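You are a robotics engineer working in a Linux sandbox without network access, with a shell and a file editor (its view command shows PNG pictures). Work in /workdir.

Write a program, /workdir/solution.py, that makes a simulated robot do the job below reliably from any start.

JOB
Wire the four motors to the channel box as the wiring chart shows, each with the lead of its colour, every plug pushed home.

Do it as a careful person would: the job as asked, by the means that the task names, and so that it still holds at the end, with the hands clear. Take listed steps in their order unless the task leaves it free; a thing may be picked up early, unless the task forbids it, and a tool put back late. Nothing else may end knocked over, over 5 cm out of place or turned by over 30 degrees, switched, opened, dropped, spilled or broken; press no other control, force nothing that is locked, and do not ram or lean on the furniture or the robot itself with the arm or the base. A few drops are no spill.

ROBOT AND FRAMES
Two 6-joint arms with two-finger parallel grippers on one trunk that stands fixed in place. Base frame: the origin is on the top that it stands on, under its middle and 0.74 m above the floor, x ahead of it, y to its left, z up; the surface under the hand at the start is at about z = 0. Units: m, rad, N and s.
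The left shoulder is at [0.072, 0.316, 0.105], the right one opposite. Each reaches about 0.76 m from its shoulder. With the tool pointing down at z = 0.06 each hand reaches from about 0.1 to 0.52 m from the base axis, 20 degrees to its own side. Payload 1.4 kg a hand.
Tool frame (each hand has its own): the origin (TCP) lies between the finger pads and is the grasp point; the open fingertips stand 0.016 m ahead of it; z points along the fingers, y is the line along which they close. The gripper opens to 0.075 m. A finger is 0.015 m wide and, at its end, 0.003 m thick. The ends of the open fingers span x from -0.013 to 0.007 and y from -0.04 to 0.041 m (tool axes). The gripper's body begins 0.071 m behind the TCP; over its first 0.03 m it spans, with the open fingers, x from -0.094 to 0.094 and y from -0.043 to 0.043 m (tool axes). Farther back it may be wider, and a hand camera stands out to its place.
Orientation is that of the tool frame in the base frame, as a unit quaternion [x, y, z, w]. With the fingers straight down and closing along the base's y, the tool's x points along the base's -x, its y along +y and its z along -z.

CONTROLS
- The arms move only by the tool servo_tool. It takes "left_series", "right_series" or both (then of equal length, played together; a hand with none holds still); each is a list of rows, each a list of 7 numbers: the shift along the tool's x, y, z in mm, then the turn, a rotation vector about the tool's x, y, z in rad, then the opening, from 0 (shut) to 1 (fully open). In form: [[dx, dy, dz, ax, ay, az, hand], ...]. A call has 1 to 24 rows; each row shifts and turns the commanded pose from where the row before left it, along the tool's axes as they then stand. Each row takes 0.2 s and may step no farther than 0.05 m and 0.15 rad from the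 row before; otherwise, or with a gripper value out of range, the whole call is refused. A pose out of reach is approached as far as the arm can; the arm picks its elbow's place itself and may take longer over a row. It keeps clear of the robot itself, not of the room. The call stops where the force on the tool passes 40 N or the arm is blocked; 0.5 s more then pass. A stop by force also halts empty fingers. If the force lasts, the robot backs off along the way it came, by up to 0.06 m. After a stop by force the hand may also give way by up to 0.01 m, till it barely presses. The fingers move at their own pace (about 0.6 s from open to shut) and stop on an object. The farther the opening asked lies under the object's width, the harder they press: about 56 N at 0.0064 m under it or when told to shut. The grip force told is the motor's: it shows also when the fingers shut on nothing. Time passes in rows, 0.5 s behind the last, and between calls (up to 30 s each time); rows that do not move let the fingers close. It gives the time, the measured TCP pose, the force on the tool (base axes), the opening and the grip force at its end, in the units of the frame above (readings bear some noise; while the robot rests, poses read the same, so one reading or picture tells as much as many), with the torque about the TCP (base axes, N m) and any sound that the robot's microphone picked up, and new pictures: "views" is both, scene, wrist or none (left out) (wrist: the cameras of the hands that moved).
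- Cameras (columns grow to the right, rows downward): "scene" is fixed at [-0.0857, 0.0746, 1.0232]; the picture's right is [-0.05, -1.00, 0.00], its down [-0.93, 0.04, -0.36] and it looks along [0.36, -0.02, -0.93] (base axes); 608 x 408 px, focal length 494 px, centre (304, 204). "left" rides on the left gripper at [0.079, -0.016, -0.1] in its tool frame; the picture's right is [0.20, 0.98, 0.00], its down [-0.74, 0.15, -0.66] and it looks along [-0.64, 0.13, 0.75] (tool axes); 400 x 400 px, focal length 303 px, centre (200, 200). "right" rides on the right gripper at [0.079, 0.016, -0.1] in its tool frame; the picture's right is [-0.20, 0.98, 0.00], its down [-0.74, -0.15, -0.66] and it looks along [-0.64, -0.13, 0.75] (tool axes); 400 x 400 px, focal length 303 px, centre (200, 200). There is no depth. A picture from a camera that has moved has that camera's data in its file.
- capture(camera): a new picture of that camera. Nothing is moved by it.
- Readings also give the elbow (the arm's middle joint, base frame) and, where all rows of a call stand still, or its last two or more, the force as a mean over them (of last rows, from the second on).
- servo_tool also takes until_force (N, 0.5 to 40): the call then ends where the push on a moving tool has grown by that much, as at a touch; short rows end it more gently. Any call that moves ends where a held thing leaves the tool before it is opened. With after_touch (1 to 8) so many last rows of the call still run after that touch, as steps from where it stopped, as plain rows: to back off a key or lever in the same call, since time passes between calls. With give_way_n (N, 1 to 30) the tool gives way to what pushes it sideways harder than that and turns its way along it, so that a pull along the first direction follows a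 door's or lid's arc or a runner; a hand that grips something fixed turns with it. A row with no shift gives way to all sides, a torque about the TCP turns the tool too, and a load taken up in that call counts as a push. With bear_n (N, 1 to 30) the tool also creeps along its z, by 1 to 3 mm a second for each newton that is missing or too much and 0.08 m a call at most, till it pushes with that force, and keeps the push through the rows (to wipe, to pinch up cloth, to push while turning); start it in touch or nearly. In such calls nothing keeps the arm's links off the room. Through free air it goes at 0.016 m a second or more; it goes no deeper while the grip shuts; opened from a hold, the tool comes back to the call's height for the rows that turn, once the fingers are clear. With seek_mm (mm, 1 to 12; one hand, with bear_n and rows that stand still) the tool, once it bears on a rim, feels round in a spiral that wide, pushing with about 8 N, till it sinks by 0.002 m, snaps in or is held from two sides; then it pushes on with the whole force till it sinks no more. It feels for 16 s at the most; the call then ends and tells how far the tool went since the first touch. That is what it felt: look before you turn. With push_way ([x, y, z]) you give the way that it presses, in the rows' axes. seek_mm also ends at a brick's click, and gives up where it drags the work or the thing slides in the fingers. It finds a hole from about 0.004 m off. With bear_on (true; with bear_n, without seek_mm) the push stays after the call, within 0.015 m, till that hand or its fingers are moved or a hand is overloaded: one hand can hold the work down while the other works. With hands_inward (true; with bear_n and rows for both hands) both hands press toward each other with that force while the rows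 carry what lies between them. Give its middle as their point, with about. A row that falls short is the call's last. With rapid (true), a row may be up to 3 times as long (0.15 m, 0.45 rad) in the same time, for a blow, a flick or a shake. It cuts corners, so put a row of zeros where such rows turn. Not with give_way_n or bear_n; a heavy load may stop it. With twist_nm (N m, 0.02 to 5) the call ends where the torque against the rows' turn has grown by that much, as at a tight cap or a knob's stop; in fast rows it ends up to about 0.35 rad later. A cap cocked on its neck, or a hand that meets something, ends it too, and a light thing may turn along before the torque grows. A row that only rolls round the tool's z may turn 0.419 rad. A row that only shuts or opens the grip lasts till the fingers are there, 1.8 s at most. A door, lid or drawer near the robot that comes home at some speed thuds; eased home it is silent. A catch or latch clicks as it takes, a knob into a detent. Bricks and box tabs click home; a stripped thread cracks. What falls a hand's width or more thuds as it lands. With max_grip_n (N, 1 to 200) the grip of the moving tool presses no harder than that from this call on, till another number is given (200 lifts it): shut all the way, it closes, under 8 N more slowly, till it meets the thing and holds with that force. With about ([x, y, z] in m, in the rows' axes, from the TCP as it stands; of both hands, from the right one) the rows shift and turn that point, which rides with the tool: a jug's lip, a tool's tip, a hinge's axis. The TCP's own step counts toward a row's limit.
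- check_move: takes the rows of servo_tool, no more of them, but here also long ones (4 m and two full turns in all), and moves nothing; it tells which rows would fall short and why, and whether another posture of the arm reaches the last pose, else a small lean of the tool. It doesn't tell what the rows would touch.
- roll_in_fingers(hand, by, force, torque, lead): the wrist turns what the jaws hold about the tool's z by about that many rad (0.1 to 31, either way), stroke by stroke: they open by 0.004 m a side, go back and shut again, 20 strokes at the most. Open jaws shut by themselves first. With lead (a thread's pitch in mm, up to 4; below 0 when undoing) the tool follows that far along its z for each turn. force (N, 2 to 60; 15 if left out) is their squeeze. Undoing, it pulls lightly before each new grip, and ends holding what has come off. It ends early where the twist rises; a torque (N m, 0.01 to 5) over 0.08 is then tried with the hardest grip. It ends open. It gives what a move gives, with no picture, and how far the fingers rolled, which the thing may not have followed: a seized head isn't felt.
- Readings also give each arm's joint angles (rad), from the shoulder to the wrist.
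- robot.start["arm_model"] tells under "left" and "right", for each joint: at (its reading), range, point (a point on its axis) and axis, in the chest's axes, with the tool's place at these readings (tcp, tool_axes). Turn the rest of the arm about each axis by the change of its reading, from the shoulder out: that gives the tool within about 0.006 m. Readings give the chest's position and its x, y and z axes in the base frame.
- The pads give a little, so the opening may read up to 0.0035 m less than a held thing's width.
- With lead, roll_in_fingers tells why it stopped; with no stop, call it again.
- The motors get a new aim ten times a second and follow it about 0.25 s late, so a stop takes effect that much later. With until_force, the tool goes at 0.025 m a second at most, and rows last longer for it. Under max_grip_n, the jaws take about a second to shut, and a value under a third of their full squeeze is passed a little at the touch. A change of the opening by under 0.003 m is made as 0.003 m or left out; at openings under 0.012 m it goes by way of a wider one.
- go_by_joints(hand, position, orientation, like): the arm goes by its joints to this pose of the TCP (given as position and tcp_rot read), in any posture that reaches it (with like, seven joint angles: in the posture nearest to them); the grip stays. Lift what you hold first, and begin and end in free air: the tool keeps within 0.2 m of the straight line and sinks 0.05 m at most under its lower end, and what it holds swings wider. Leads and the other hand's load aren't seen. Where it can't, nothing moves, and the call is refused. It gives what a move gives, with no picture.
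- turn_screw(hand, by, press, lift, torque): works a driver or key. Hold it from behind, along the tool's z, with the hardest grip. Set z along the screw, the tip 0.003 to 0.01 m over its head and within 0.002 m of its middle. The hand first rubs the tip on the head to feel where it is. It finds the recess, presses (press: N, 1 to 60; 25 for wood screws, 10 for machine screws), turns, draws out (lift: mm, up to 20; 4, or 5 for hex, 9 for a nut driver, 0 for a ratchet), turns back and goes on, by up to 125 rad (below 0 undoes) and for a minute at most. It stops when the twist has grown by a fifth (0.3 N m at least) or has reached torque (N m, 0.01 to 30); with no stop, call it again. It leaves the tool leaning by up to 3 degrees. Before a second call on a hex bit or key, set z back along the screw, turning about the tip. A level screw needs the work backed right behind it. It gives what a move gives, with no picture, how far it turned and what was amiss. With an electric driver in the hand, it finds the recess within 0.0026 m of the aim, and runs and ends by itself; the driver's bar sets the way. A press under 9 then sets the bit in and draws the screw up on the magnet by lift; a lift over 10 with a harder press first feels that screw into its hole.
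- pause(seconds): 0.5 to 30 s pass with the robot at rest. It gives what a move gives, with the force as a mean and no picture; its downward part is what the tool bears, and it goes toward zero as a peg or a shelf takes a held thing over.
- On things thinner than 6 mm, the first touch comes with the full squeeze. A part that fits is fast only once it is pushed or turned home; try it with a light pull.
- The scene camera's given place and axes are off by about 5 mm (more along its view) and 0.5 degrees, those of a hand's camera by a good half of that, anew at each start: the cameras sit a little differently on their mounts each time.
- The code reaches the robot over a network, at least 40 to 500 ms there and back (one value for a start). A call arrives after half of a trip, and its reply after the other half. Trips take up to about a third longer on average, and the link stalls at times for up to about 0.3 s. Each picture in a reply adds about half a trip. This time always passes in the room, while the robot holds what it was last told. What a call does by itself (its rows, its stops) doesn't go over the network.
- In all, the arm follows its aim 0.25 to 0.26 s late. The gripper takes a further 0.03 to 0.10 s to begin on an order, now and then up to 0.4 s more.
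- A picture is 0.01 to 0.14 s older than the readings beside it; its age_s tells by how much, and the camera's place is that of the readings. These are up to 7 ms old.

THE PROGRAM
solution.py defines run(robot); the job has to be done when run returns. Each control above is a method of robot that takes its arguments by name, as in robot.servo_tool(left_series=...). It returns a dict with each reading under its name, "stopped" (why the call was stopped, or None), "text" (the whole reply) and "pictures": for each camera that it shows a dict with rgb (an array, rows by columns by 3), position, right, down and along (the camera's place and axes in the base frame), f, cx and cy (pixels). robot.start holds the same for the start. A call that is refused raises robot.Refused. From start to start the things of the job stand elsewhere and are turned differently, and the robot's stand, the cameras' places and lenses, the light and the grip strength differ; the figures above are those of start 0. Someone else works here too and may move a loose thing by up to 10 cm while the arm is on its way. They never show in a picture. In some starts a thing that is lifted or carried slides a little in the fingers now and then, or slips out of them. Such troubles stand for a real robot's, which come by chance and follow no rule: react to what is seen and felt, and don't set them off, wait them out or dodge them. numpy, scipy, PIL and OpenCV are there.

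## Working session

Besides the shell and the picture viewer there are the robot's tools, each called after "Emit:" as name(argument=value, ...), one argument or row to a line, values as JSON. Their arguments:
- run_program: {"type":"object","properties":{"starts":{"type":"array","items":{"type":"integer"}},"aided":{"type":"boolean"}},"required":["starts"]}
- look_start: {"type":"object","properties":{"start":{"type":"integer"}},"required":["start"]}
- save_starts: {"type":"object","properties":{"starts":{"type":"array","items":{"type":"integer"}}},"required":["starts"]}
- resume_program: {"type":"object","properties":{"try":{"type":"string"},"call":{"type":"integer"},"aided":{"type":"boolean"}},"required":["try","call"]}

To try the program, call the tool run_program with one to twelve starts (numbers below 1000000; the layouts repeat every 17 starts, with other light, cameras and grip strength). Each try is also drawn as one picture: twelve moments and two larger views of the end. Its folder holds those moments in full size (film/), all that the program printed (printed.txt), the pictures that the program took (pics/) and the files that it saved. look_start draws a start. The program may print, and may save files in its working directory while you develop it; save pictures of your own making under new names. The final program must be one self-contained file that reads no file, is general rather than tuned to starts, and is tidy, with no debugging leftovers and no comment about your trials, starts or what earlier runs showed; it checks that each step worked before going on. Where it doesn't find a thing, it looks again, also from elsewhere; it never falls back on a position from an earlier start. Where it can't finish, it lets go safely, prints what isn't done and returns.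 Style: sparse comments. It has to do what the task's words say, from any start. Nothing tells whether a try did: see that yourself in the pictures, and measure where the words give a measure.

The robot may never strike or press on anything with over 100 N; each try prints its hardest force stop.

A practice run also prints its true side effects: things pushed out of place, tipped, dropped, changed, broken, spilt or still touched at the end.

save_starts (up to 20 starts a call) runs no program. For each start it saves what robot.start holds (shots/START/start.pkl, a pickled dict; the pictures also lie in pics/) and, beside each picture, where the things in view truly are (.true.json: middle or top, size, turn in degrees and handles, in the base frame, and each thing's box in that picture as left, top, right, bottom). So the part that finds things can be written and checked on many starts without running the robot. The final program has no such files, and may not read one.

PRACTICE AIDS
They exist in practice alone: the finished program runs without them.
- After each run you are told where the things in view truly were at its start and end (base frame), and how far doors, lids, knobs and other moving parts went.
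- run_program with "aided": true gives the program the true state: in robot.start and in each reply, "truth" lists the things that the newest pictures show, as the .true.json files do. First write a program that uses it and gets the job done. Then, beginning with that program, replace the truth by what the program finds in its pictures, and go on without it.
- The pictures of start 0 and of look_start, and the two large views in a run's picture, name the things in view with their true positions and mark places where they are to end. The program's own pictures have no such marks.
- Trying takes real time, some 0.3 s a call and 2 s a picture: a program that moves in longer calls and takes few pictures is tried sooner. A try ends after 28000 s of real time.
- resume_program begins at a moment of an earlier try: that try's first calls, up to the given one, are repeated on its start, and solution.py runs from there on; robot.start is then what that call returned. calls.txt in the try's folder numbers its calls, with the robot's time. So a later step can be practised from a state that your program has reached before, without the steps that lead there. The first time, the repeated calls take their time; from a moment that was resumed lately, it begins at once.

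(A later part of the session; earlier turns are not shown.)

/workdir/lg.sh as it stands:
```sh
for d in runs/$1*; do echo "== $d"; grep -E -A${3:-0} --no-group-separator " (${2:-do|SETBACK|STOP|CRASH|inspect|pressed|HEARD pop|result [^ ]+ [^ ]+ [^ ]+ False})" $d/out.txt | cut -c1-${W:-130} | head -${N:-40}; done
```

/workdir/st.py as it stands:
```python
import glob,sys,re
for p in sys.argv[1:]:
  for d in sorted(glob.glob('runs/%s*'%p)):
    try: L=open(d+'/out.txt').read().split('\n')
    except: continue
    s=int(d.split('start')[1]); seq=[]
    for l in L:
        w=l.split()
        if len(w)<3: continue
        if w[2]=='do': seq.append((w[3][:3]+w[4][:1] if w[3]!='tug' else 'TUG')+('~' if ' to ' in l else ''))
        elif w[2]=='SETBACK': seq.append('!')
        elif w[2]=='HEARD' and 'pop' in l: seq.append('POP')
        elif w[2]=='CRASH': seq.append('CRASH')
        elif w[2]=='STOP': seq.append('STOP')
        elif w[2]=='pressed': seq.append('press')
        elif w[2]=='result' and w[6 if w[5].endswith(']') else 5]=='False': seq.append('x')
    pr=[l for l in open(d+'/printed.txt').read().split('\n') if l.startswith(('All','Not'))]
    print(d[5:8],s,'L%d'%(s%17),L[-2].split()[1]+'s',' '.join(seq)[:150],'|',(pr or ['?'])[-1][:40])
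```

Emit:
run_program(
  starts=[73,76,79,80,82,68,69,70,71,72,74,75],
  aided=true,
)

```text
start 73: the program ran to its end; ended at 998 s after 580 calls; force stops 0; side effects: none; picture: runs/039_start73/film.png
truly, at the start (base frame, m): blue lead middle [0.159, 0.289, 0.01]; blue plug middle [0.148, 0.398, 0.006], turned 18.0 degrees; blue plug middle [0.188, 0.396, 0.006], turned 5.0 degrees; red lead middle [0.228, -0.039, 0.005]; red plug middle [0.209, 0.07, 0.006], turned 20.0 degrees; red plug middle [0.249, 0.07, 0.006], turned 9.0 degrees; green lead middle [0.283, 0.279, 0.01]; black lead middle [0.199, -0.123, 0.009]; black plug middle [0.136, -0.033, 0.006], turned 46.0 degrees; black plug middle [0.173, -0.016, 0.006], turned 50.0 degrees; motor test rig middle [0.388, 0.134, 0.045], turned -89.0 degrees; wiring chart middle [0.55, 0.142, 0.133], turned -90.0 degrees; teal club t-shirt middle [0.269, -0.431, 0.032], its own corners (two of the hem, then the upper outer ends) [[0.265, -0.352, 0.001], [0.273, -0.424, 0.001], [0.171, -0.48, 0.001], [0.346, -0.376, 0.001]], the middle of its top edge [0.247, -0.515, 0.005], 20% lying open
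truly, at the end (base frame, m): blue lead middle [0.224, 0.227, 0.015]; blue plug middle [0.331, 0.263, 0.028], turned -89.0 degrees; blue plug middle [0.332, 0.193, 0.028], turned 60.0 degrees; red lead middle [0.241, 0.041, 0.013]; red plug middle [0.332, 0.152, 0.028], turned 8.0 degrees; red plug middle [0.335, -0.072, 0.028], turned 66.0 degrees; green lead middle [0.238, 0.225, 0.016]; green plug middle [0.33, 0.338, 0.028], turned -89.0 degrees; green plug middle [0.333, 0.113, 0.028], turned -72.0 degrees; black lead middle [0.225, 0.036, 0.017]; black plug middle [0.333, 0.073, 0.028], turned -89.0 degrees; black plug middle [0.334, 0.003, 0.028], turned -89.0 degrees; teal club t-shirt middle [0.269, -0.431, 0.032], its own corners (two of the hem, then the upper outer ends) [[0.265, -0.352, 0.001], [0.273, -0.424, 0.001], [0.171, -0.48, 0.001], [0.346, -0.376, 0.001]], the middle of its top edge [0.247, -0.515, 0.005], 20% lying open; motor test rig middle [0.388, 0.134, 0.045], turned -89.0 degrees; wiring chart middle [0.55, 0.142, 0.133], turned -90.0 degrees
All eight plugs are home.

start 76: the program ran to its end; ended at 1232 s after 643 calls; force stops 0; side effects: none; picture: runs/039_start76/film.png
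truly, at the start (base frame, m): blue lead middle [0.217, 0.401, 0.01]; blue plug middle [0.202, 0.51, 0.006], turned 20.0 degrees; blue plug middle [0.241, 0.51, 0.006], turned 8.0 degrees; red lead middle [0.274, -0.007, 0.01]; red plug middle [0.254, 0.101, 0.006], turned 23.0 degrees; red plug middle [0.294, 0.102, 0.006], turned 10.0 degrees; green lead middle [0.331, 0.401, 0.01]; green plug middle [0.287, 0.501, 0.006], turned 36.0 degrees; green plug middle [0.325, 0.511, 0.006], turned 23.0 degrees; black lead middle [0.249, 0.081, 0.009]; black plug middle [0.198, 0.179, 0.006], turned 39.0 degrees; black plug middle [0.236, 0.191, 0.006], turned 26.0 degrees; teal club t-shirt middle [0.319, -0.331, 0.032], its own corners (two of the hem, then the upper outer ends) [[0.315, -0.252, 0.001], [0.323, -0.324, 0.001], [0.221, -0.38, 0.001], [0.396, -0.276, 0.001]], the middle of its top edge [0.297, -0.415, 0.005], 20% lying open
truly, at the end (base frame, m): blue lead middle [0.272, 0.325, 0.014]; blue plug middle [0.379, 0.356, 0.028], turned -90.0 degrees; blue plug middle [0.379, 0.286, 0.028], turned -23.0 degrees; red lead middle [0.286, 0.135, 0.016]; red plug middle [0.379, 0.246, 0.028], turned -89.0 degrees; red plug middle [0.379, 0.021, 0.028], turned -79.0 degrees; green lead middle [0.285, 0.32, 0.015]; green plug middle [0.379, 0.431, 0.028], turned -89.0 degrees; green plug middle [0.379, 0.206, 0.028], turned -82.0 degrees; black lead middle [0.273, 0.125, 0.013]; black plug middle [0.379, 0.166, 0.028], turned -89.0 degrees; black plug middle [0.379, 0.096, 0.028], turned 30.0 degrees; teal club t-shirt middle [0.319, -0.331, 0.032], its own corners (two of the hem, then the upper outer ends) [[0.315, -0.252, 0.001], [0.323, -0.324, 0.001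], [0.221, -0.38, 0.001], [0.396, -0.276, 0.001]], the middle of its top edge [0.297, -0.415, 0.005], 20% lying open; motor test rig middle [0.435, 0.226, 0.045], turned -90.0 degrees
All eight plugs are home.

start 79: the program ran to its end; ended at 785 s after 560 calls; force stops 0; side effects: none; picture: runs/039_start79/film.png
truly, at the start (base frame, m): blue lead middle [0.217, 0.351, 0.01]; blue plug middle [0.201, 0.46, 0.006], turned 20.0 degrees; blue plug middle [0.241, 0.46, 0.006], turned 8.0 degrees; red lead middle [0.286, -0.038, 0.01]; red plug middle [0.261, 0.069, 0.006], turned 25.0 degrees; red plug middle [0.3, 0.072, 0.006], turned 13.0 degrees; green lead middle [0.281, 0.36, 0.01]; green plug middle [0.284, 0.47, 0.006], turned 10.0 degrees; green plug middle [0.324, 0.463, 0.006], turned -2.0 degrees; black lead middle [0.207, -0.015, 0.01]; black plug middle [0.188, 0.093, 0.006], turned 22.0 degrees; black plug middle [0.228, 0.094, 0.006], turned 9.0 degrees; teal club t-shirt middle [0.319, -0.381, 0.032], its own corners (two of the hem, then the upper outer ends) [[0.315, -0.302, 0.001], [0.323, -0.374, 0.001], [0.221, -0.43, 0.001], [0.396, -0.326, 0.001]], the middle of its top edge [0.297, -0.465, 0.005], 20% lying open; motor test rig middle [0.434, 0.134, 0.045], turned -91.0 degrees
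truly, at the end (base frame, m): blue lead middle [0.274, 0.235, 0.016]; blue plug middle [0.382, 0.265, 0.028], turned -91.0 degrees; blue plug middle [0.381, 0.195, 0.028], turned 144.0 degrees; red lead middle [0.288, 0.034, 0.018]; red plug middle [0.38, 0.155, 0.028], turned -92.0 degrees; red plug middle [0.375, -0.07, 0.028], turned 87.0 degrees; green lead middle [0.289, 0.228, 0.016]; green plug middle [0.379, 0.115, 0.028], turned 88.0 degrees; green plug middle [0.384, 0.34, 0.028], turned 89.0 degrees; black lead middle [0.271, 0.045, 0.014]; black plug middle [0.378, 0.075, 0.028], turned -91.0 degrees; black plug middle [0.377, 0.005, 0.028], turned 45.0 degrees; teal club t-shirt middle [0.319, -0.381, 0.032], its own corners (two of the hem, then the upper outer ends) [[0.315, -0.302, 0.001], [0.323, -0.374, 0.001], [0.221, -0.43, 0.001], [0.396, -0.326, 0.001]], the middle of its top edge [0.297, -0.465, 0.005], 20% lying open; motor test rig middle [0.435, 0.134, 0.045], turned -91.0 degrees; wiring chart middle [0.595, 0.232, 0.133], turned -90.0 degrees
All eight plugs are home.

start 80: the program ran to its end; ended at 1100 s after 634 calls; force stops 0; side effects: none; picture: runs/039_start80/film.png
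truly, at the start (base frame, m): blue lead middle [0.215, 0.259, 0.01]; blue plug middle [0.2, 0.367, 0.006], turned 20.0 degrees; blue plug middle [0.24, 0.367, 0.006], turned 8.0 degrees; red lead middle [0.303, -0.124, 0.01]; red plug middle [0.254, -0.027, 0.006], turned 39.0 degrees; red plug middle [0.292, -0.014, 0.006], turned 27.0 degrees; green lead middle [0.292, 0.307, 0.01]; green plug middle [0.276, 0.415, 0.006], turned 20.0 degrees; green plug middle [0.316, 0.415, 0.006], turned 8.0 degrees; black lead middle [0.24, -0.028, 0.01]; black plug middle [0.243, 0.081, 0.006], turned 10.0 degrees; black plug middle [0.282, 0.074, 0.006], turned -3.0 degrees; teal club t-shirt middle [0.319, -0.431, 0.032], its own corners (two of the hem, then the upper outer ends) [[0.315, -0.352, 0.001], [0.323, -0.424, 0.001], [0.221, -0.48, 0.001], [0.396, -0.376, 0.001]], the middle of its top edge [0.297, -0.515, 0.005], 20% lying open; motor test rig middle [0.445, 0.1, 0.045], turned -90.0 degrees; wiring chart middle [0.605, 0.101, 0.133], turned -91.0 degrees
truly, at the end (base frame, m): blue lead middle [0.283, 0.195, 0.015]; blue plug middle [0.39, 0.23, 0.028], turned -90.0 degrees; blue plug middle [0.39, 0.16, 0.028], turned 24.0 degrees; red lead middle [0.297, 0.008, 0.014]; red plug middle [0.39, 0.12, 0.028], turned -89.0 degrees; red plug middle [0.39, -0.105, 0.028], turned 88.0 degrees; green lead middle [0.297, 0.192, 0.016]; green plug middle [0.39, 0.305, 0.028], turned -89.0 degrees; green plug middle [0.39, 0.08, 0.028], turned 84.0 degrees; black lead middle [0.284, 0.001, 0.013]; black plug middle [0.39, 0.04, 0.028], turned -90.0 degrees; black plug middle [0.39, -0.03, 0.028], turned -79.0 degrees; teal club t-shirt middle [0.319, -0.431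, 0.032], its own corners (two of the hem, then the upper outer ends) [[0.315, -0.352, 0.001], [0.323, -0.424, 0.001], [0.221, -0.48, 0.001], [0.396, -0.376, 0.001]], the middle of its top edge [0.297, -0.515, 0.005], 20% lying open; motor test rig middle [0.446, 0.1, 0.045], turned -90.0 degrees
All eight plugs are home.

start 82: the program ran to its end; ended at 777 s after 557 calls; force stops 0; side effects: none; picture: runs/039_start82/film.png
truly, at the start (base frame, m): blue lead middle [0.212, 0.291, 0.01]; blue plug middle [0.236, 0.399, 0.006], turned 8.0 degrees; red lead middle [0.278, -0.039, 0.005]; red plug middle [0.259, 0.07, 0.006], turned 19.0 degrees; red plug middle [0.299, 0.07, 0.006], turned 7.0 degrees; green lead middle [0.289, 0.24, 0.01]; green plug middle [0.274, 0.348, 0.006], turned 20.0 degrees; green plug middle [0.314, 0.348, 0.006], turned 7.0 degrees; black lead middle [0.256, -0.123, 0.01]; black plug middle [0.186, -0.038, 0.006], turned 51.0 degrees; black plug middle [0.221, -0.018, 0.006], turned 53.0 degrees; teal club t-shirt middle [0.319, -0.431, 0.032], its own corners (two of the hem, then the upper outer ends) [[0.315, -0.352, 0.001], [0.323, -0.424, 0.001], [0.221, -0.48, 0.001], [0.396, -0.376, 0.001]], the middle of its top edge [0.297, -0.515, 0.005], 20% lying open; motor test rig middle [0.442, 0.053, 0.045], turned -91.0 degrees; wiring chart middle [0.6, 0.1, 0.133], turned -90.0 degrees
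truly, at the end (base frame, m): blue lead middle [0.28, 0.15, 0.015]; blue plug middle [0.388, 0.183, 0.029], turned -91.0 degrees; blue plug middle [0.387, 0.113, 0.028], turned 88.0 degrees; red lead middle [0.293, -0.037, 0.012]; red plug middle [0.386, 0.073, 0.028], turned 38.0 degrees; red plug middle [0.383, -0.151, 0.028], turned 82.0 degrees; green lead middle [0.294, 0.147, 0.017]; green plug middle [0.389, 0.258, 0.028], turned -90.0 degrees; green plug middle [0.386, 0.034, 0.028], turned 127.0 degrees; black lead middle [0.277, -0.04, 0.017]; black plug middle [0.385, -0.007, 0.028], turned -90.0 degrees; black plug middle [0.384, -0.077, 0.028], turned -91.0 degrees; teal club t-shirt middle [0.319, -0.431, 0.032], its own corners (two of the hem, then the upper outer ends) [[0.315, -0.352, 0.001], [0.323, -0.424, 0.001], [0.221, -0.48, 0.001], [0.396, -0.376, 0.001]], the middle of its top edge [0.297, -0.515, 0.005], 20% lying open; motor test rig middle [0.442, 0.053, 0.045], turned -91.0 degrees
All eight plugs are home.

start 68: the program ran to its end; ended at 1016 s after 597 calls; force stops 0; side effects: none; picture: runs/039_start68/film.png
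truly, at the start (base frame, m): blue lead middle [0.21, 0.286, 0.01]; blue plug middle [0.198, 0.395, 0.006], turned 18.0 degrees; blue plug middle [0.238, 0.394, 0.006], turned 6.0 degrees; red lead middle [0.278, -0.017, 0.006]; red plug middle [0.26, 0.091, 0.006], turned 23.0 degrees; red plug middle [0.3, 0.091, 0.006], turned 6.0 degrees; green lead middle [0.315, 0.312, 0.01]; green plug middle [0.275, 0.413, 0.006], turned 34.0 degrees; green plug middle [0.314, 0.423, 0.006], turned 21.0 degrees; black lead middle [0.267, -0.091, 0.009]; black plug middle [0.239, 0.016, 0.006], turned 26.0 degrees; black plug middle [0.279, 0.018, 0.006], turned 12.0 degrees; teal club t-shirt middle [0.319, -0.431, 0.032], its own corners (two of the hem, then the upper outer ends) [[0.315, -0.352, 0.001], [0.323, -0.424, 0.001], [0.221, -0.48, 0.001], [0.396, -0.376, 0.001]], the middle of its top edge [0.297, -0.515, 0.005], 20% lying open; motor test rig middle [0.441, 0.091, 0.045], turned -91.0 degrees; wiring chart middle [0.601, 0.108, 0.133], turned -90.0 degrees
truly, at the end (base frame, m): blue lead middle [0.28, 0.195, 0.015]; blue plug middle [0.388, 0.222, 0.028], turned -91.0 degrees; blue plug middle [0.386, 0.152, 0.028], turned -17.0 degrees; red lead middle [0.291, 0.001, 0.017]; red plug middle [0.385, 0.112, 0.028], turned 53.0 degrees; red plug middle [0.381, -0.113, 0.028], turned 83.0 degrees; green lead middle [0.293, 0.188, 0.016]; green plug middle [0.389, 0.297, 0.028], turned -91.0 degrees; green plug middle [0.385, 0.072, 0.028], turned 51.0 degrees; black lead middle [0.277, -0.013, 0.019]; black plug middle [0.384, 0.032, 0.028], turned 106.0 degrees; black plug middle [0.383, -0.038, 0.028], turned 74.0 degrees; teal club t-shirt middle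 [0.319, -0.431, 0.032], its own corners (two of the hem, then the upper outer ends) [[0.315, -0.352, 0.001], [0.323, -0.424, 0.001], [0.221, -0.48, 0.001], [0.396, -0.376, 0.001]], the middle of its top edge [0.297, -0.515, 0.005], 20% lying open; motor test rig middle [0.441, 0.091, 0.045], turned -91.0 degrees
All eight plugs are home.

start 69: the program ran to its end; ended at 873 s after 590 calls; force stops 0; side effects: none; picture: runs/039_start69/film.png
truly, at the start (base frame, m): blue lead middle [0.217, 0.251, 0.01]; blue plug middle [0.201, 0.36, 0.006], turned 20.0 degrees; blue plug middle [0.241, 0.36, 0.006], turned 8.0 degrees; red lead middle [0.289, -0.161, 0.01]; red plug middle [0.256, -0.057, 0.006], turned 29.0 degrees; red plug middle [0.296, -0.05, 0.006], turned 17.0 degrees; green lead middle [0.282, 0.194, 0.01]; green plug middle [0.269, 0.303, 0.006], turned 19.0 degrees; green plug middle [0.309, 0.302, 0.006], turned 6.0 degrees; black lead middle [0.181, -0.068, 0.01]; black plug middle [0.188, 0.041, 0.006], turned 8.0 degrees; black plug middle [0.227, 0.033, 0.006], turned -4.0 degrees; teal club t-shirt middle [0.319, -0.481, 0.032], its own corners (two of the hem, then the upper outer ends) [[0.315, -0.402, 0.001], [0.323, -0.474, 0.001], [0.221, -0.53, 0.001], [0.396, -0.426, 0.001]], the middle of its top edge [0.297, -0.565, 0.005], 20% lying open; motor test rig middle [0.445, 0.05, 0.045], turned -90.0 degrees; wiring chart middle [0.603, 0.094, 0.133], turned -90.0 degrees
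truly, at the end (base frame, m): blue lead middle [0.283, 0.146, 0.015]; blue plug middle [0.39, 0.18, 0.028], turned -90.0 degrees; blue plug middle [0.39, 0.11, 0.028], turned 118.0 degrees; red lead middle [0.297, -0.042, 0.013]; red plug middle [0.39, 0.07, 0.028], turned -89.0 degrees; red plug middle [0.39, -0.155, 0.028], turned 87.0 degrees; green lead middle [0.296, 0.142, 0.016]; green plug middle [0.39, 0.255, 0.028], turned -89.0 degrees; green plug middle [0.39, 0.03, 0.028], turned 148.0 degrees; black lead middle [0.283, -0.045, 0.014]; black plug middle [0.39, -0.01, 0.028], turned -90.0 degrees; black plug middle [0.39, -0.08, 0.028], turned 55.0 degrees; teal club t-shirt middle [0.319, -0.481, 0.032], its own corners (two of the hem, then the upper outer ends) [[0.315, -0.402, 0.001], [0.323, -0.474, 0.001], [0.221, -0.53, 0.001], [0.396, -0.426, 0.001]], the middle of its top edge [0.297, -0.565, 0.005], 20% lying open; motor test rig middle [0.446, 0.05, 0.045], turned -90.0 degrees
All eight plugs are home.

start 70: the program ran to its end; ended at 744 s after 550 calls; force stops 0; side effects: none; picture: runs/039_start70/film.png
truly, at the start (base frame, m): blue lead middle [0.205, 0.268, 0.01]; blue plug middle [0.196, 0.378, 0.006], turned 17.0 degrees; blue plug middle [0.236, 0.375, 0.006], turned 4.0 degrees; red lead middle [0.275, -0.039, 0.01]; red plug middle [0.259, 0.07, 0.006], turned 20.0 degrees; red plug middle [0.299, 0.07, 0.006], turned 8.0 degrees; green lead middle [0.313, 0.263, 0.01]; green plug middle [0.287, 0.369, 0.006], turned 25.0 degrees; green plug middle [0.327, 0.373, 0.006], turned 13.0 degrees; black lead middle [0.226, -0.112, 0.01]; black plug middle [0.194, -0.007, 0.006], turned 29.0 degrees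; black plug middle [0.233, -0.001, 0.006], turned 16.0 degrees; teal club t-shirt middle [0.319, -0.431, 0.032], its own corners (two of the hem, then the upper outer ends) [[0.315, -0.352, 0.001], [0.323, -0.424, 0.001], [0.221, -0.48, 0.001], [0.396, -0.376, 0.001]], the middle of its top edge [0.297, -0.515, 0.005], 20% lying open; motor test rig middle [0.437, 0.104, 0.045], turned -91.0 degrees; wiring chart middle [0.606, 0.058, 0.133], turned -89.0 degrees
truly, at the end (base frame, m): blue lead middle [0.276, 0.203, 0.015]; blue plug middle [0.383, 0.235, 0.028], turned -91.0 degrees; blue plug middle [0.382, 0.165, 0.028], turned 4.0 degrees; red lead middle [0.287, 0.013, 0.015]; red plug middle [0.382, 0.125, 0.028], turned -90.0 degrees; red plug middle [0.378, -0.1, 0.028], turned 86.0 degrees; green lead middle [0.289, 0.199, 0.016]; green plug middle [0.384, 0.31, 0.028], turned -90.0 degrees; green plug middle [0.381, 0.085, 0.028], turned 81.0 degrees; black lead middle [0.273, 0.011, 0.025]; black plug middle [0.379, -0.025, 0.028], turned 74.0 degrees; black plug middle [0.38, 0.045, 0.028], turned 89.0 degrees; teal club t-shirt middle [0.319, -0.431, 0.032], its own corners (two of the hem, then the upper outer ends) [[0.315, -0.352, 0.001], [0.323, -0.424, 0.001], [0.221, -0.48, 0.001], [0.396, -0.376, 0.001]], the middle of its top edge [0.297, -0.515, 0.005], 20% lying open; motor test rig middle [0.437, 0.104, 0.045], turned -91.0 degrees; wiring chart middle [0.606, 0.058, 0.133], turned -89.0 degrees
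All eight plugs are home.

start 71: the program ran to its end; ended at 833 s after 604 calls; force stops 0; side effects: none; picture: runs/039_start71/film.png
truly, at the start (base frame, m): blue lead middle [0.217, 0.401, 0.01]; blue plug middle [0.202, 0.51, 0.006], turned 20.0 degrees; blue plug middle [0.241, 0.51, 0.006], turned 8.0 degrees; red lead middle [0.275, 0.061, 0.01]; red plug middle [0.259, 0.17, 0.006], turned 20.0 degrees; red plug middle [0.299, 0.17, 0.006], turned 8.0 degrees; green lead middle [0.318, 0.347, 0.01]; black lead middle [0.196, -0.028, 0.01]; black plug middle [0.18, 0.08, 0.006], turned 20.0 degrees; black plug middle [0.22, 0.08, 0.006], turned 8.0 degrees; teal club t-shirt middle [0.319, -0.331, 0.032], its own corners (two of the hem, then the upper outer ends) [[0.315, -0.252, 0.001], [0.323, -0.324, 0.001], [0.221, -0.38, 0.001], [0.396, -0.276, 0.001]], the middle of its top edge [0.297, -0.415, 0.005], 20% lying open; motor test rig middle [0.445, 0.2, 0.045], turned -90.0 degrees; wiring chart middle [0.6, 0.2, 0.133], turned -90.0 degrees
truly, at the end (base frame, m): blue lead middle [0.283, 0.295, 0.015]; blue plug middle [0.39, 0.33, 0.028], turned -90.0 degrees; blue plug middle [0.39, 0.26, 0.028], turned 2.0 degrees; red lead middle [0.297, 0.108, 0.014]; red plug middle [0.39, 0.22, 0.028], turned -89.0 degrees; red plug middle [0.39, -0.005, 0.028], turned 84.0 degrees; green lead middle [0.297, 0.292, 0.016]; green plug middle [0.39, 0.405, 0.028], turned -89.0 degrees; green plug middle [0.39, 0.18, 0.028], turned 62.0 degrees; black lead middle [0.283, 0.104, 0.014]; black plug middle [0.39, 0.14, 0.028], turned -90.0 degrees; black plug middle [0.39, 0.07, 0.028], turned -35.0 degrees; teal club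 t-shirt middle [0.319, -0.331, 0.032], its own corners (two of the hem, then the upper outer ends) [[0.315, -0.252, 0.001], [0.323, -0.324, 0.001], [0.221, -0.38, 0.001], [0.396, -0.276, 0.001]], the middle of its top edge [0.297, -0.415, 0.005], 20% lying open; motor test rig middle [0.446, 0.2, 0.045], turned -90.0 degrees; wiring chart middle [0.6, 0.2, 0.133], turned -90.0 degrees
All eight plugs are home.

start 72: the program ran to its end; ended at 920 s after 597 calls; force stops 0; side effects: none; picture: runs/039_start72/film.png
truly, at the start (base frame, m): blue lead middle [0.217, 0.401, 0.01]; blue plug middle [0.202, 0.51, 0.006], turned 20.0 degrees; blue plug middle [0.241, 0.51, 0.006], turned 8.0 degrees; red lead middle [0.32, 0.003, 0.006]; red plug middle [0.248, 0.086, 0.008], turned 34.0 degrees; red plug middle [0.279, 0.105, 0.006], turned -21.0 degrees; green lead middle [0.294, 0.376, 0.01]; green plug middle [0.283, 0.485, 0.006], turned 17.0 degrees; green plug middle [0.323, 0.483, 0.006], turned 5.0 degrees; black lead middle [0.285, 0.076, 0.005]; black plug middle [0.245, 0.179, 0.006], turned -76.0 degrees; black plug middle [0.284, 0.187, 0.006], turned -9.0 degrees; teal club t-shirt middle [0.319, -0.331, 0.032], its own corners (two of the hem, then the upper outer ends) [[0.315, -0.252, 0.001], [0.323, -0.324, 0.001], [0.221, -0.38, 0.001], [0.396, -0.276, 0.001]], the middle of its top edge [0.297, -0.415, 0.005], 20% lying open; motor test rig middle [0.445, 0.2, 0.045], turned -90.0 degrees; wiring chart middle [0.6, 0.2, 0.133], turned -90.0 degrees
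truly, at the end (base frame, m): blue lead middle [0.283, 0.295, 0.015]; blue plug middle [0.39, 0.33, 0.028], turned -89.0 degrees; blue plug middle [0.39, 0.26, 0.028], turned 78.0 degrees; red lead middle [0.298, 0.111, 0.015]; red plug middle [0.39, 0.22, 0.028], turned -89.0 degrees; red plug middle [0.39, -0.005, 0.028], turned -113.0 degrees; green lead middle [0.297, 0.293, 0.015]; green plug middle [0.39, 0.405, 0.028], turned -90.0 degrees; green plug middle [0.39, 0.18, 0.028], turned 67.0 degrees; black lead middle [0.284, 0.097, 0.013]; black plug middle [0.39, 0.14, 0.028], turned 87.0 degrees; black plug middle [0.39, 0.07, 0.028], turned 16.0 degrees; teal club t-shirt middle [0.319, -0.331, 0.032], its own corners (two of the hem, then the upper outer ends) [[0.315, -0.252, 0.001], [0.323, -0.324, 0.001], [0.221, -0.38, 0.001], [0.396, -0.276, 0.001]], the middle of its top edge [0.297, -0.415, 0.005], 20% lying open; motor test rig middle [0.446, 0.2, 0.045], turned -90.0 degrees; wiring chart middle [0.6, 0.2, 0.133], turned -90.0 degrees
All eight plugs are home.

start 74: the program ran to its end; ended at 772 s after 559 calls; force stops 0; side effects: none; picture: runs/039_start74/film.png
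truly, at the start (base frame, m): blue lead middle [0.172, 0.254, 0.01]; blue plug middle [0.209, 0.358, 0.006], turned -8.0 degrees; blue plug middle [0.244, 0.339, 0.006], turned -18.0 degrees; red lead middle [0.275, -0.039, 0.01]; red plug middle [0.259, 0.07, 0.006], turned 20.0 degrees; red plug middle [0.299, 0.07, 0.006], turned 8.0 degrees; green lead middle [0.299, 0.308, 0.01]; green plug middle [0.271, 0.414, 0.006], turned 27.0 degrees; green plug middle [0.31, 0.419, 0.006], turned 14.0 degrees; black lead middle [0.207, -0.031, 0.01]; black plug middle [0.184, 0.076, 0.006], turned 24.0 degrees; black plug middle [0.224, 0.079, 0.006], turned 12.0 degrees; teal club t-shirt middle [0.319, -0.431, 0.032], its own corners (two of the hem, then the upper outer ends) [[0.315, -0.352, 0.001], [0.323, -0.424, 0.001], [0.221, -0.48, 0.001], [0.396, -0.376, 0.001]], the middle of its top edge [0.297, -0.515, 0.005], 20% lying open; motor test rig middle [0.439, 0.133, 0.045], turned -91.0 degrees; wiring chart middle [0.6, 0.1, 0.133], turned -90.0 degrees
truly, at the end (base frame, m): blue lead middle [0.279, 0.232, 0.015]; blue plug middle [0.387, 0.264, 0.028], turned -91.0 degrees; blue plug middle [0.385, 0.194, 0.028], turned 80.0 degrees; red lead middle [0.288, 0.041, 0.015]; red plug middle [0.384, 0.154, 0.028], turned -91.0 degrees; red plug middle [0.379, -0.071, 0.028], turned 82.0 degrees; green lead middle [0.293, 0.228, 0.016]; green plug middle [0.389, 0.339, 0.028], turned -91.0 degrees; green plug middle [0.383, 0.114, 0.028], turned 55.0 degrees; black lead middle [0.274, 0.044, 0.014]; black plug middle [0.382, 0.074, 0.028], turned -91.0 degrees; black plug middle [0.381, 0.004, 0.028], turned -46.0 degrees; teal club t-shirt middle [0.319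, -0.431, 0.032], its own corners (two of the hem, then the upper outer ends) [[0.315, -0.352, 0.001], [0.323, -0.424, 0.001], [0.221, -0.48, 0.001], [0.396, -0.376, 0.001]], the middle of its top edge [0.297, -0.515, 0.005], 20% lying open; motor test rig middle [0.44, 0.133, 0.045], turned -91.0 degrees
All eight plugs are home.

start 75: the program ran to its end; ended at 1178 s after 644 calls; force stops 0; side effects: none; picture: runs/039_start75/film.png
truly, at the start (base frame, m): blue lead middle [0.226, 0.173, 0.01]; blue plug middle [0.197, 0.279, 0.006], turned 28.0 degrees; blue plug middle [0.236, 0.284, 0.006], turned 15.0 degrees; red lead middle [0.275, -0.139, 0.01]; red plug middle [0.259, -0.03, 0.006], turned 20.0 degrees; red plug middle [0.299, -0.03, 0.006], turned 8.0 degrees; green lead middle [0.304, 0.077, 0.01]; green plug middle [0.283, 0.184, 0.006], turned 23.0 degrees; green plug middle [0.322, 0.186, 0.006], turned 11.0 degrees; black lead middle [0.219, -0.145, 0.01]; black plug middle [0.183, -0.041, 0.006], turned 31.0 degrees; black plug middle [0.223, -0.034, 0.006], turned 18.0 degrees; teal club t-shirt middle [0.319, -0.531, 0.032], its own corners (two of the hem, then the upper outer ends) [[0.315, -0.452, 0.001], [0.323, -0.524, 0.001], [0.221, -0.58, 0.001], [0.396, -0.476, 0.001]], the middle of its top edge [0.297, -0.615, 0.005], 20% lying open; motor test rig middle [0.445, 0.0, 0.045], turned -90.0 degrees; wiring chart middle [0.6, 0.0, 0.133], turned -90.0 degrees
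truly, at the end (base frame, m): blue lead middle [0.288, 0.107, 0.015]; blue plug middle [0.395, 0.131, 0.028], turned -91.0 degrees; blue plug middle [0.394, 0.061, 0.028], turned 5.0 degrees; red lead middle [0.298, -0.09, 0.014]; red plug middle [0.393, 0.021, 0.028], turned -91.0 degrees; red plug middle [0.39, -0.204, 0.028], turned -29.0 degrees; green lead middle [0.301, 0.093, 0.018]; green plug middle [0.396, 0.206, 0.028], turned -90.0 degrees; green plug middle [0.393, -0.019, 0.028], turned -101.0 degrees; black lead middle [0.285, -0.092, 0.014]; black plug middle [0.392, -0.059, 0.028], turned -91.0 degrees; black plug middle [0.391, -0.129, 0.028], turned 34.0 degrees; teal club t-shirt middle [0.319, -0.531, 0.032], its own corners (two of the hem, then the upper outer ends) [[0.315, -0.452, 0.001], [0.323, -0.524, 0.001], [0.221, -0.58, 0.001], [0.396, -0.476, 0.001]], the middle of its top edge [0.297, -0.615, 0.005], 20% lying open; motor test rig middle [0.449, 0.0, 0.045], turned -91.0 degrees; wiring chart middle [0.6, 0.0, 0.133], turned -90.0 degrees
All eight plugs are home.
```

```bash
cd /workdir; python st.py 039; W=150 sh lg.sh 039 "SETBACK|STOP|CRASH|inspect|pressed|HEARD (pop|thud)|sweep"
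```

```text
039 68 L0 1012s redW gre3 greF blu1 bluL red2 blaR bla4 | All eight plugs are home.
039 69 L1 869s redW red2 x blaR bla4 gre3 x greF blu1 bluL | All eight plugs are home.
039 70 L2 740s redW red2 blaR bla4 gre3 greF blu1 bluL | All eight plugs are home.
039 71 L3 829s redW x red2 x blaR bla4 gre3 greF blu1 bluL | All eight plugs are home.
039 72 L4 916s blaR redW red2 bla4 x x gre3 greF blu1 bluL | All eight plugs are home.
039 73 L5 994s redW red2 gre3 greF x blaR bla4 blu1 bluL | All eight plugs are home.
039 74 L6 768s redW red2 blaR bla4 x gre3 greF blu1 bluL | All eight plugs are home.
039 75 L7 1174s redW red2 blaR bla4 blu1 gre3 x greF x x bluL | All eight plugs are home.
039 76 L8 1227s redW gre3 greF blu1 bluL blaR red2~ red2 bla4 | All eight plugs are home.
039 79 L11 782s redW red2 blaR bla4 x gre3 greF blu1 bluL | All eight plugs are home.
039 80 L12 1096s blaR redW red2 gre3 x x greF blu1 bluL bla4 | All eight plugs are home.
039 82 L14 774s redW red2 blaR bla4 gre3 greF blu1 bluL | All eight plugs are home.
== runs/039_start68
596 1012 inspect set() {}
== runs/039_start69
589 869 inspect set() {}
== runs/039_start70
549 740 inspect set() {}
== runs/039_start71
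603 829 inspect set() {}
== runs/039_start72
596 916 inspect set() {}
== runs/039_start73
579 994 inspect set() {}
== runs/039_start74
558 768 inspect set() {}
== runs/039_start75
643 1174 inspect set() {}
== runs/039_start76
642 1227 inspect set() {}
== runs/039_start79
559 782 inspect set() {}
== runs/039_start80
633 1096 inspect set() {}
== runs/039_start82
556 774 inspect set() {}
```

```bash
cd /workdir; cat runs/0[23]*/out.txt 2>/dev/null | grep " SETBACK" | cut -d' ' -f4- | sed -E 's/(red|black|green|blue) //; s/socket .*//' | sort | uniq -c | sort -rn; grep -E "slipped|not where it was" runs/0[23]*/out.txt | cut -c1-120; cat > t32.py <<'EOF'
import glob,re,numpy as np
for d in sorted(glob.glob('runs/03*')):
    try: L=open(d+'/out.txt').read().split('\n')
    except: continue
    for l in L:
        w=l.split()
        if len(w)>3 and w[2]=='result' and 'held' in l:
            h=[float(x) for x in re.findall(r'-?\d+\.\d+',l.split('held')[1])]
            if abs(h[0])>4 or abs(h[2])>2 or abs(h[4])>5: print(d[5:],w[0],w[3],h)
EOF
python t32.py
```

```text
     77 the plug is not where it was
     64 the arm was stopped on its way
     54 no free way was found
      9 no loose plug was found within reach
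      5 the bend of the lead does not lie free
      5 the arm was stopped
      5 a cord holds the plug back
      3 the rig is not where it was
      3 the fingers did not keep hold of the cord
      3 the fingers did not close on the plug
      3 the bend of the lead is out of reach
      2 the plug lies out of this hand's reach
      2 the plug did not go into 
      2 the fingers did not close on the cord
      2 the fingers could not be set around the plug
      1 the plug did not go home in 
      1 a pose is out of reach
runs/020_start21/out.txt:87 165 SETBACK the black plug is not where it was
runs/021_start21/out.txt:135 248 SETBACK the black plug is not where it was
runs/021_start21/out.txt:143 277 SETBACK the red plug is not where it was
runs/021_start24/out.txt:200 358 SETBACK the green plug is not where it was
runs/028_start44/out.txt:340 638 SETBACK the red plug is not where it was
runs/028_start44/out.txt:550 1076 SETBACK the black plug is not where it was
runs/028_start44/out.txt:557 1094 SETBACK the black plug is not where it was
runs/028_start44/out.txt:598 1205 SETBACK the black plug is not where it was
runs/028_start44/out.txt:603 1219 SETBACK the black plug is not where it was
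runs/028_start45/out.txt:289 548 SETBACK the black plug is not where it was
runs/028_start45/out.txt:296 567 SETBACK the black plug is not where it was
runs/028_start45/out.txt:301 582 SETBACK the black plug is not where it was
runs/028_start45/out.txt:345 705 SETBACK the black plug is not where it was
runs/028_start45/out.txt:359 745 SETBACK the black plug is not where it was
runs/028_start45/out.txt:382 808 SETBACK the black plug is not where it was
runs/028_start45/out.txt:390 833 SETBACK the black plug is not where it was
runs/028_start45/out.txt:394 844 SETBACK the black plug is not where it was
runs/028_start45/out.txt:401 863 SETBACK the black plug is not where it was
runs/028_start45/out.txt:422 920 SETBACK the black plug is not where it was
runs/028_start45/out.txt:463 1037 SETBACK the black plug is not where it was
runs/028_start45/out.txt:586 1321 SETBACK the black plug is not where it was
runs/028_start45/out.txt:592 1333 SETBACK the black plug is not where it was
runs/028_start48/out.txt:153 272 SETBACK the black plug is not where it was
runs/028_start48/out.txt:157 281 SETBACK the black plug is not where it was
runs/028_start48/out.txt:163 298 SETBACK the black plug is not where it was
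runs/028_start49/out.txt:282 562 SETBACK the green plug is not where it was
runs/028_start49/out.txt:306 634 SETBACK the green plug is not where it was
runs/029_start38/out.txt:312 587 SETBACK the black plug is not where it was
runs/029_start38/out.txt:318 610 SETBACK the black plug is not where it was
runs/029_start38/out.txt:332 638 SETBACK the black plug is not where it was
runs/029_start38/out.txt:344 660 SETBACK the black plug is not where it was
runs/029_start38/out.txt:514 984 SETBACK the black plug is not where it was
runs/029_start38/out.txt:521 1006 SETBACK the black plug is not where it was
runs/029_start38/out.txt:528 1028 SETBACK the black plug is not where it was
runs/029_start38/out.txt:541 1057 SETBACK the black plug is not where it was
runs/029_start38/out.txt:586 1184 SETBACK the black plug is not where it was
runs/029_start38/out.txt:635 1308 SETBACK the black plug is not where it was
runs/029_start38/out.txt:643 1332 SETBACK the black plug is not where it was
runs/029_start38/out.txt:649 1350 SETBACK the black plug is not where it was
runs/029_start56/out.txt:216 494 SETBACK the black plug is not where it was
runs/029_start56/out.txt:220 507 SETBACK the black plug is not where it was
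runs/030_start45/out.txt:357 696 SETBACK the black plug is not where it was
runs/030_start45/out.txt:381 764 SETBACK the black plug is not where it was
runs/030_start45/out.txt:412 851 SETBACK the black plug is not where it was
runs/030_start45/out.txt:437 917 SETBACK the black plug is not where it was
runs/030_start45/out.txt:460 975 SETBACK the black plug is not where it was
runs/030_start45/out.txt:485 1042 SETBACK the black plug is not where it was
runs/030_start45/out.txt:569 1241 SETBACK the black plug is not where it was
runs/030_start45/out.txt:711 1546 SETBACK the black plug is not where it was
runs/030_start45/out.txt:759 1676 SETBACK the black plug is not where it was
runs/030_start45/out.txt:795 1778 SETBACK the black plug is not where it was
runs/030_start56/out.txt:257 576 SETBACK the rig is not where it was
runs/030_start56/out.txt:356 769 SETBACK the rig is not where it was
runs/030_start56/out.txt:414 888 SETBACK the red plug is not where it was
runs/030_start56/out.txt:420 901 SETBACK the red plug is not where it was
runs/030_start56/out.txt:471 1015 SETBACK the red plug is not where it was
runs/030_start56/out.txt:482 1036 SETBACK the red plug is not where it was
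runs/030_start56/out.txt:495 1065 SETBACK the red plug is not where it was
runs/030_start56/out.txt:514 1109 SETBACK the red plug is not where it was
runs/032_start17/out.txt:162 244 SETBACK the black plug is not where it was
runs/032_start27/out.txt:221 324 SETBACK the black plug is not where it was
runs/033_start22/out.txt:160 286 SETBACK the black plug is not where it was
runs/033_start22/out.txt:216 406 SETBACK the black plug is not where it was
runs/033_start22/out.txt:225 432 SETBACK the black plug is not where it was
runs/033_start22/out.txt:499 867 SETBACK the black plug is not where it was
runs/033_start27/out.txt:446 607 SETBACK the black plug is not where it was
runs/033_start27/out.txt:466 651 SETBACK the black plug is not where it was
runs/033_start27/out.txt:486 694 SETBACK the black plug is not where it was
runs/033_start27/out.txt:557 818 SETBACK the black plug is not where it was
runs/033_start27/out.txt:578 864 SETBACK the black plug is not where it was
runs/033_start27/out.txt:598 911 SETBACK the black plug is not where it was
runs/033_start27/out.txt:635 976 SETBACK the black plug is not where it was
runs/033_start27/out.txt:710 1106 SETBACK the black plug is not where it was
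runs/033_start27/out.txt:733 1156 SETBACK the black plug is not where it was
runs/033_start27/out.txt:789 1280 SETBACK the black plug is not where it was
runs/033_start27/out.txt:812 1328 SETBACK the black plug is not where it was
runs/033_start27/out.txt:835 1377 SETBACK the black plug is not where it was
runs/033_start27/out.txt:893 1510 SETBACK the black plug is not where it was
runs/033_start27/out.txt:909 1544 SETBACK the black plug is not where it was
runs/034_start58/out.txt:555 804 SETBACK the rig is not where it was
030_start56 295 WINCH [-3.6, -0.2, 7.1, -0.3, -11.4, 0.3]
030_start56 316 WINCH [-3.5, -0.2, 7.1, -0.2, -11.6, 0.2]
030_start56 332 WINCH [-3.7, -0.3, 7.2, -0.2, -11.2, 0.3]
030_start56 354 WINCH [-3.8, -0.3, 7.2, -0.2, -11.2, 0.3]
030_start56 598 2 [0.2, -0.2, 2.7, 0.2, 14.0, -0.1]
030_start56 619 2 [0.4, -0.2, 2.6, 0.3, 13.6, -0.1]
032_start17 314 4 [9.9, 0.0, 0.7, -0.2, -1.8, 0.4]
032_start31 294 4 [6.8, 0.1, 1.7, 0.031, -0.164, -0.083]
033_start22 150 2 [-3.7, -0.2, 0.3, -0.0, 11.0, 0.3]
033_start22 312 3 [4.9, 0.0, 0.1, 0.06, -0.491, 0.088]
033_start22 489 LEFT [4.1, -0.1, 0.1, 0.1, -2.1, -0.0]
033_start25 497 2 [5.0, -0.0, -0.1, -0.1, -2.0, 0.2]
034_start58 553 FAN [5.1, -0.0, 0.5, -0.0, -2.3, -0.1]
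037_start61 164 4 [-3.2, 0.2, -0.9, -0.2, 7.2, -0.1]
038_start61 179 WINCH [-0.5, 0.0, 3.2, -0.1, -0.8, 0.1]
038_start61 435 4 [-4.1, -0.0, -0.3, 0.2, -0.8, 0.3]
039_start73 394 RIGHT [4.5, 0.2, -0.2, 0.0, 1.2, -0.0]
039_start79 426 FAN [3.8, -0.0, -0.9, 0.0, 5.3, 0.3]
```

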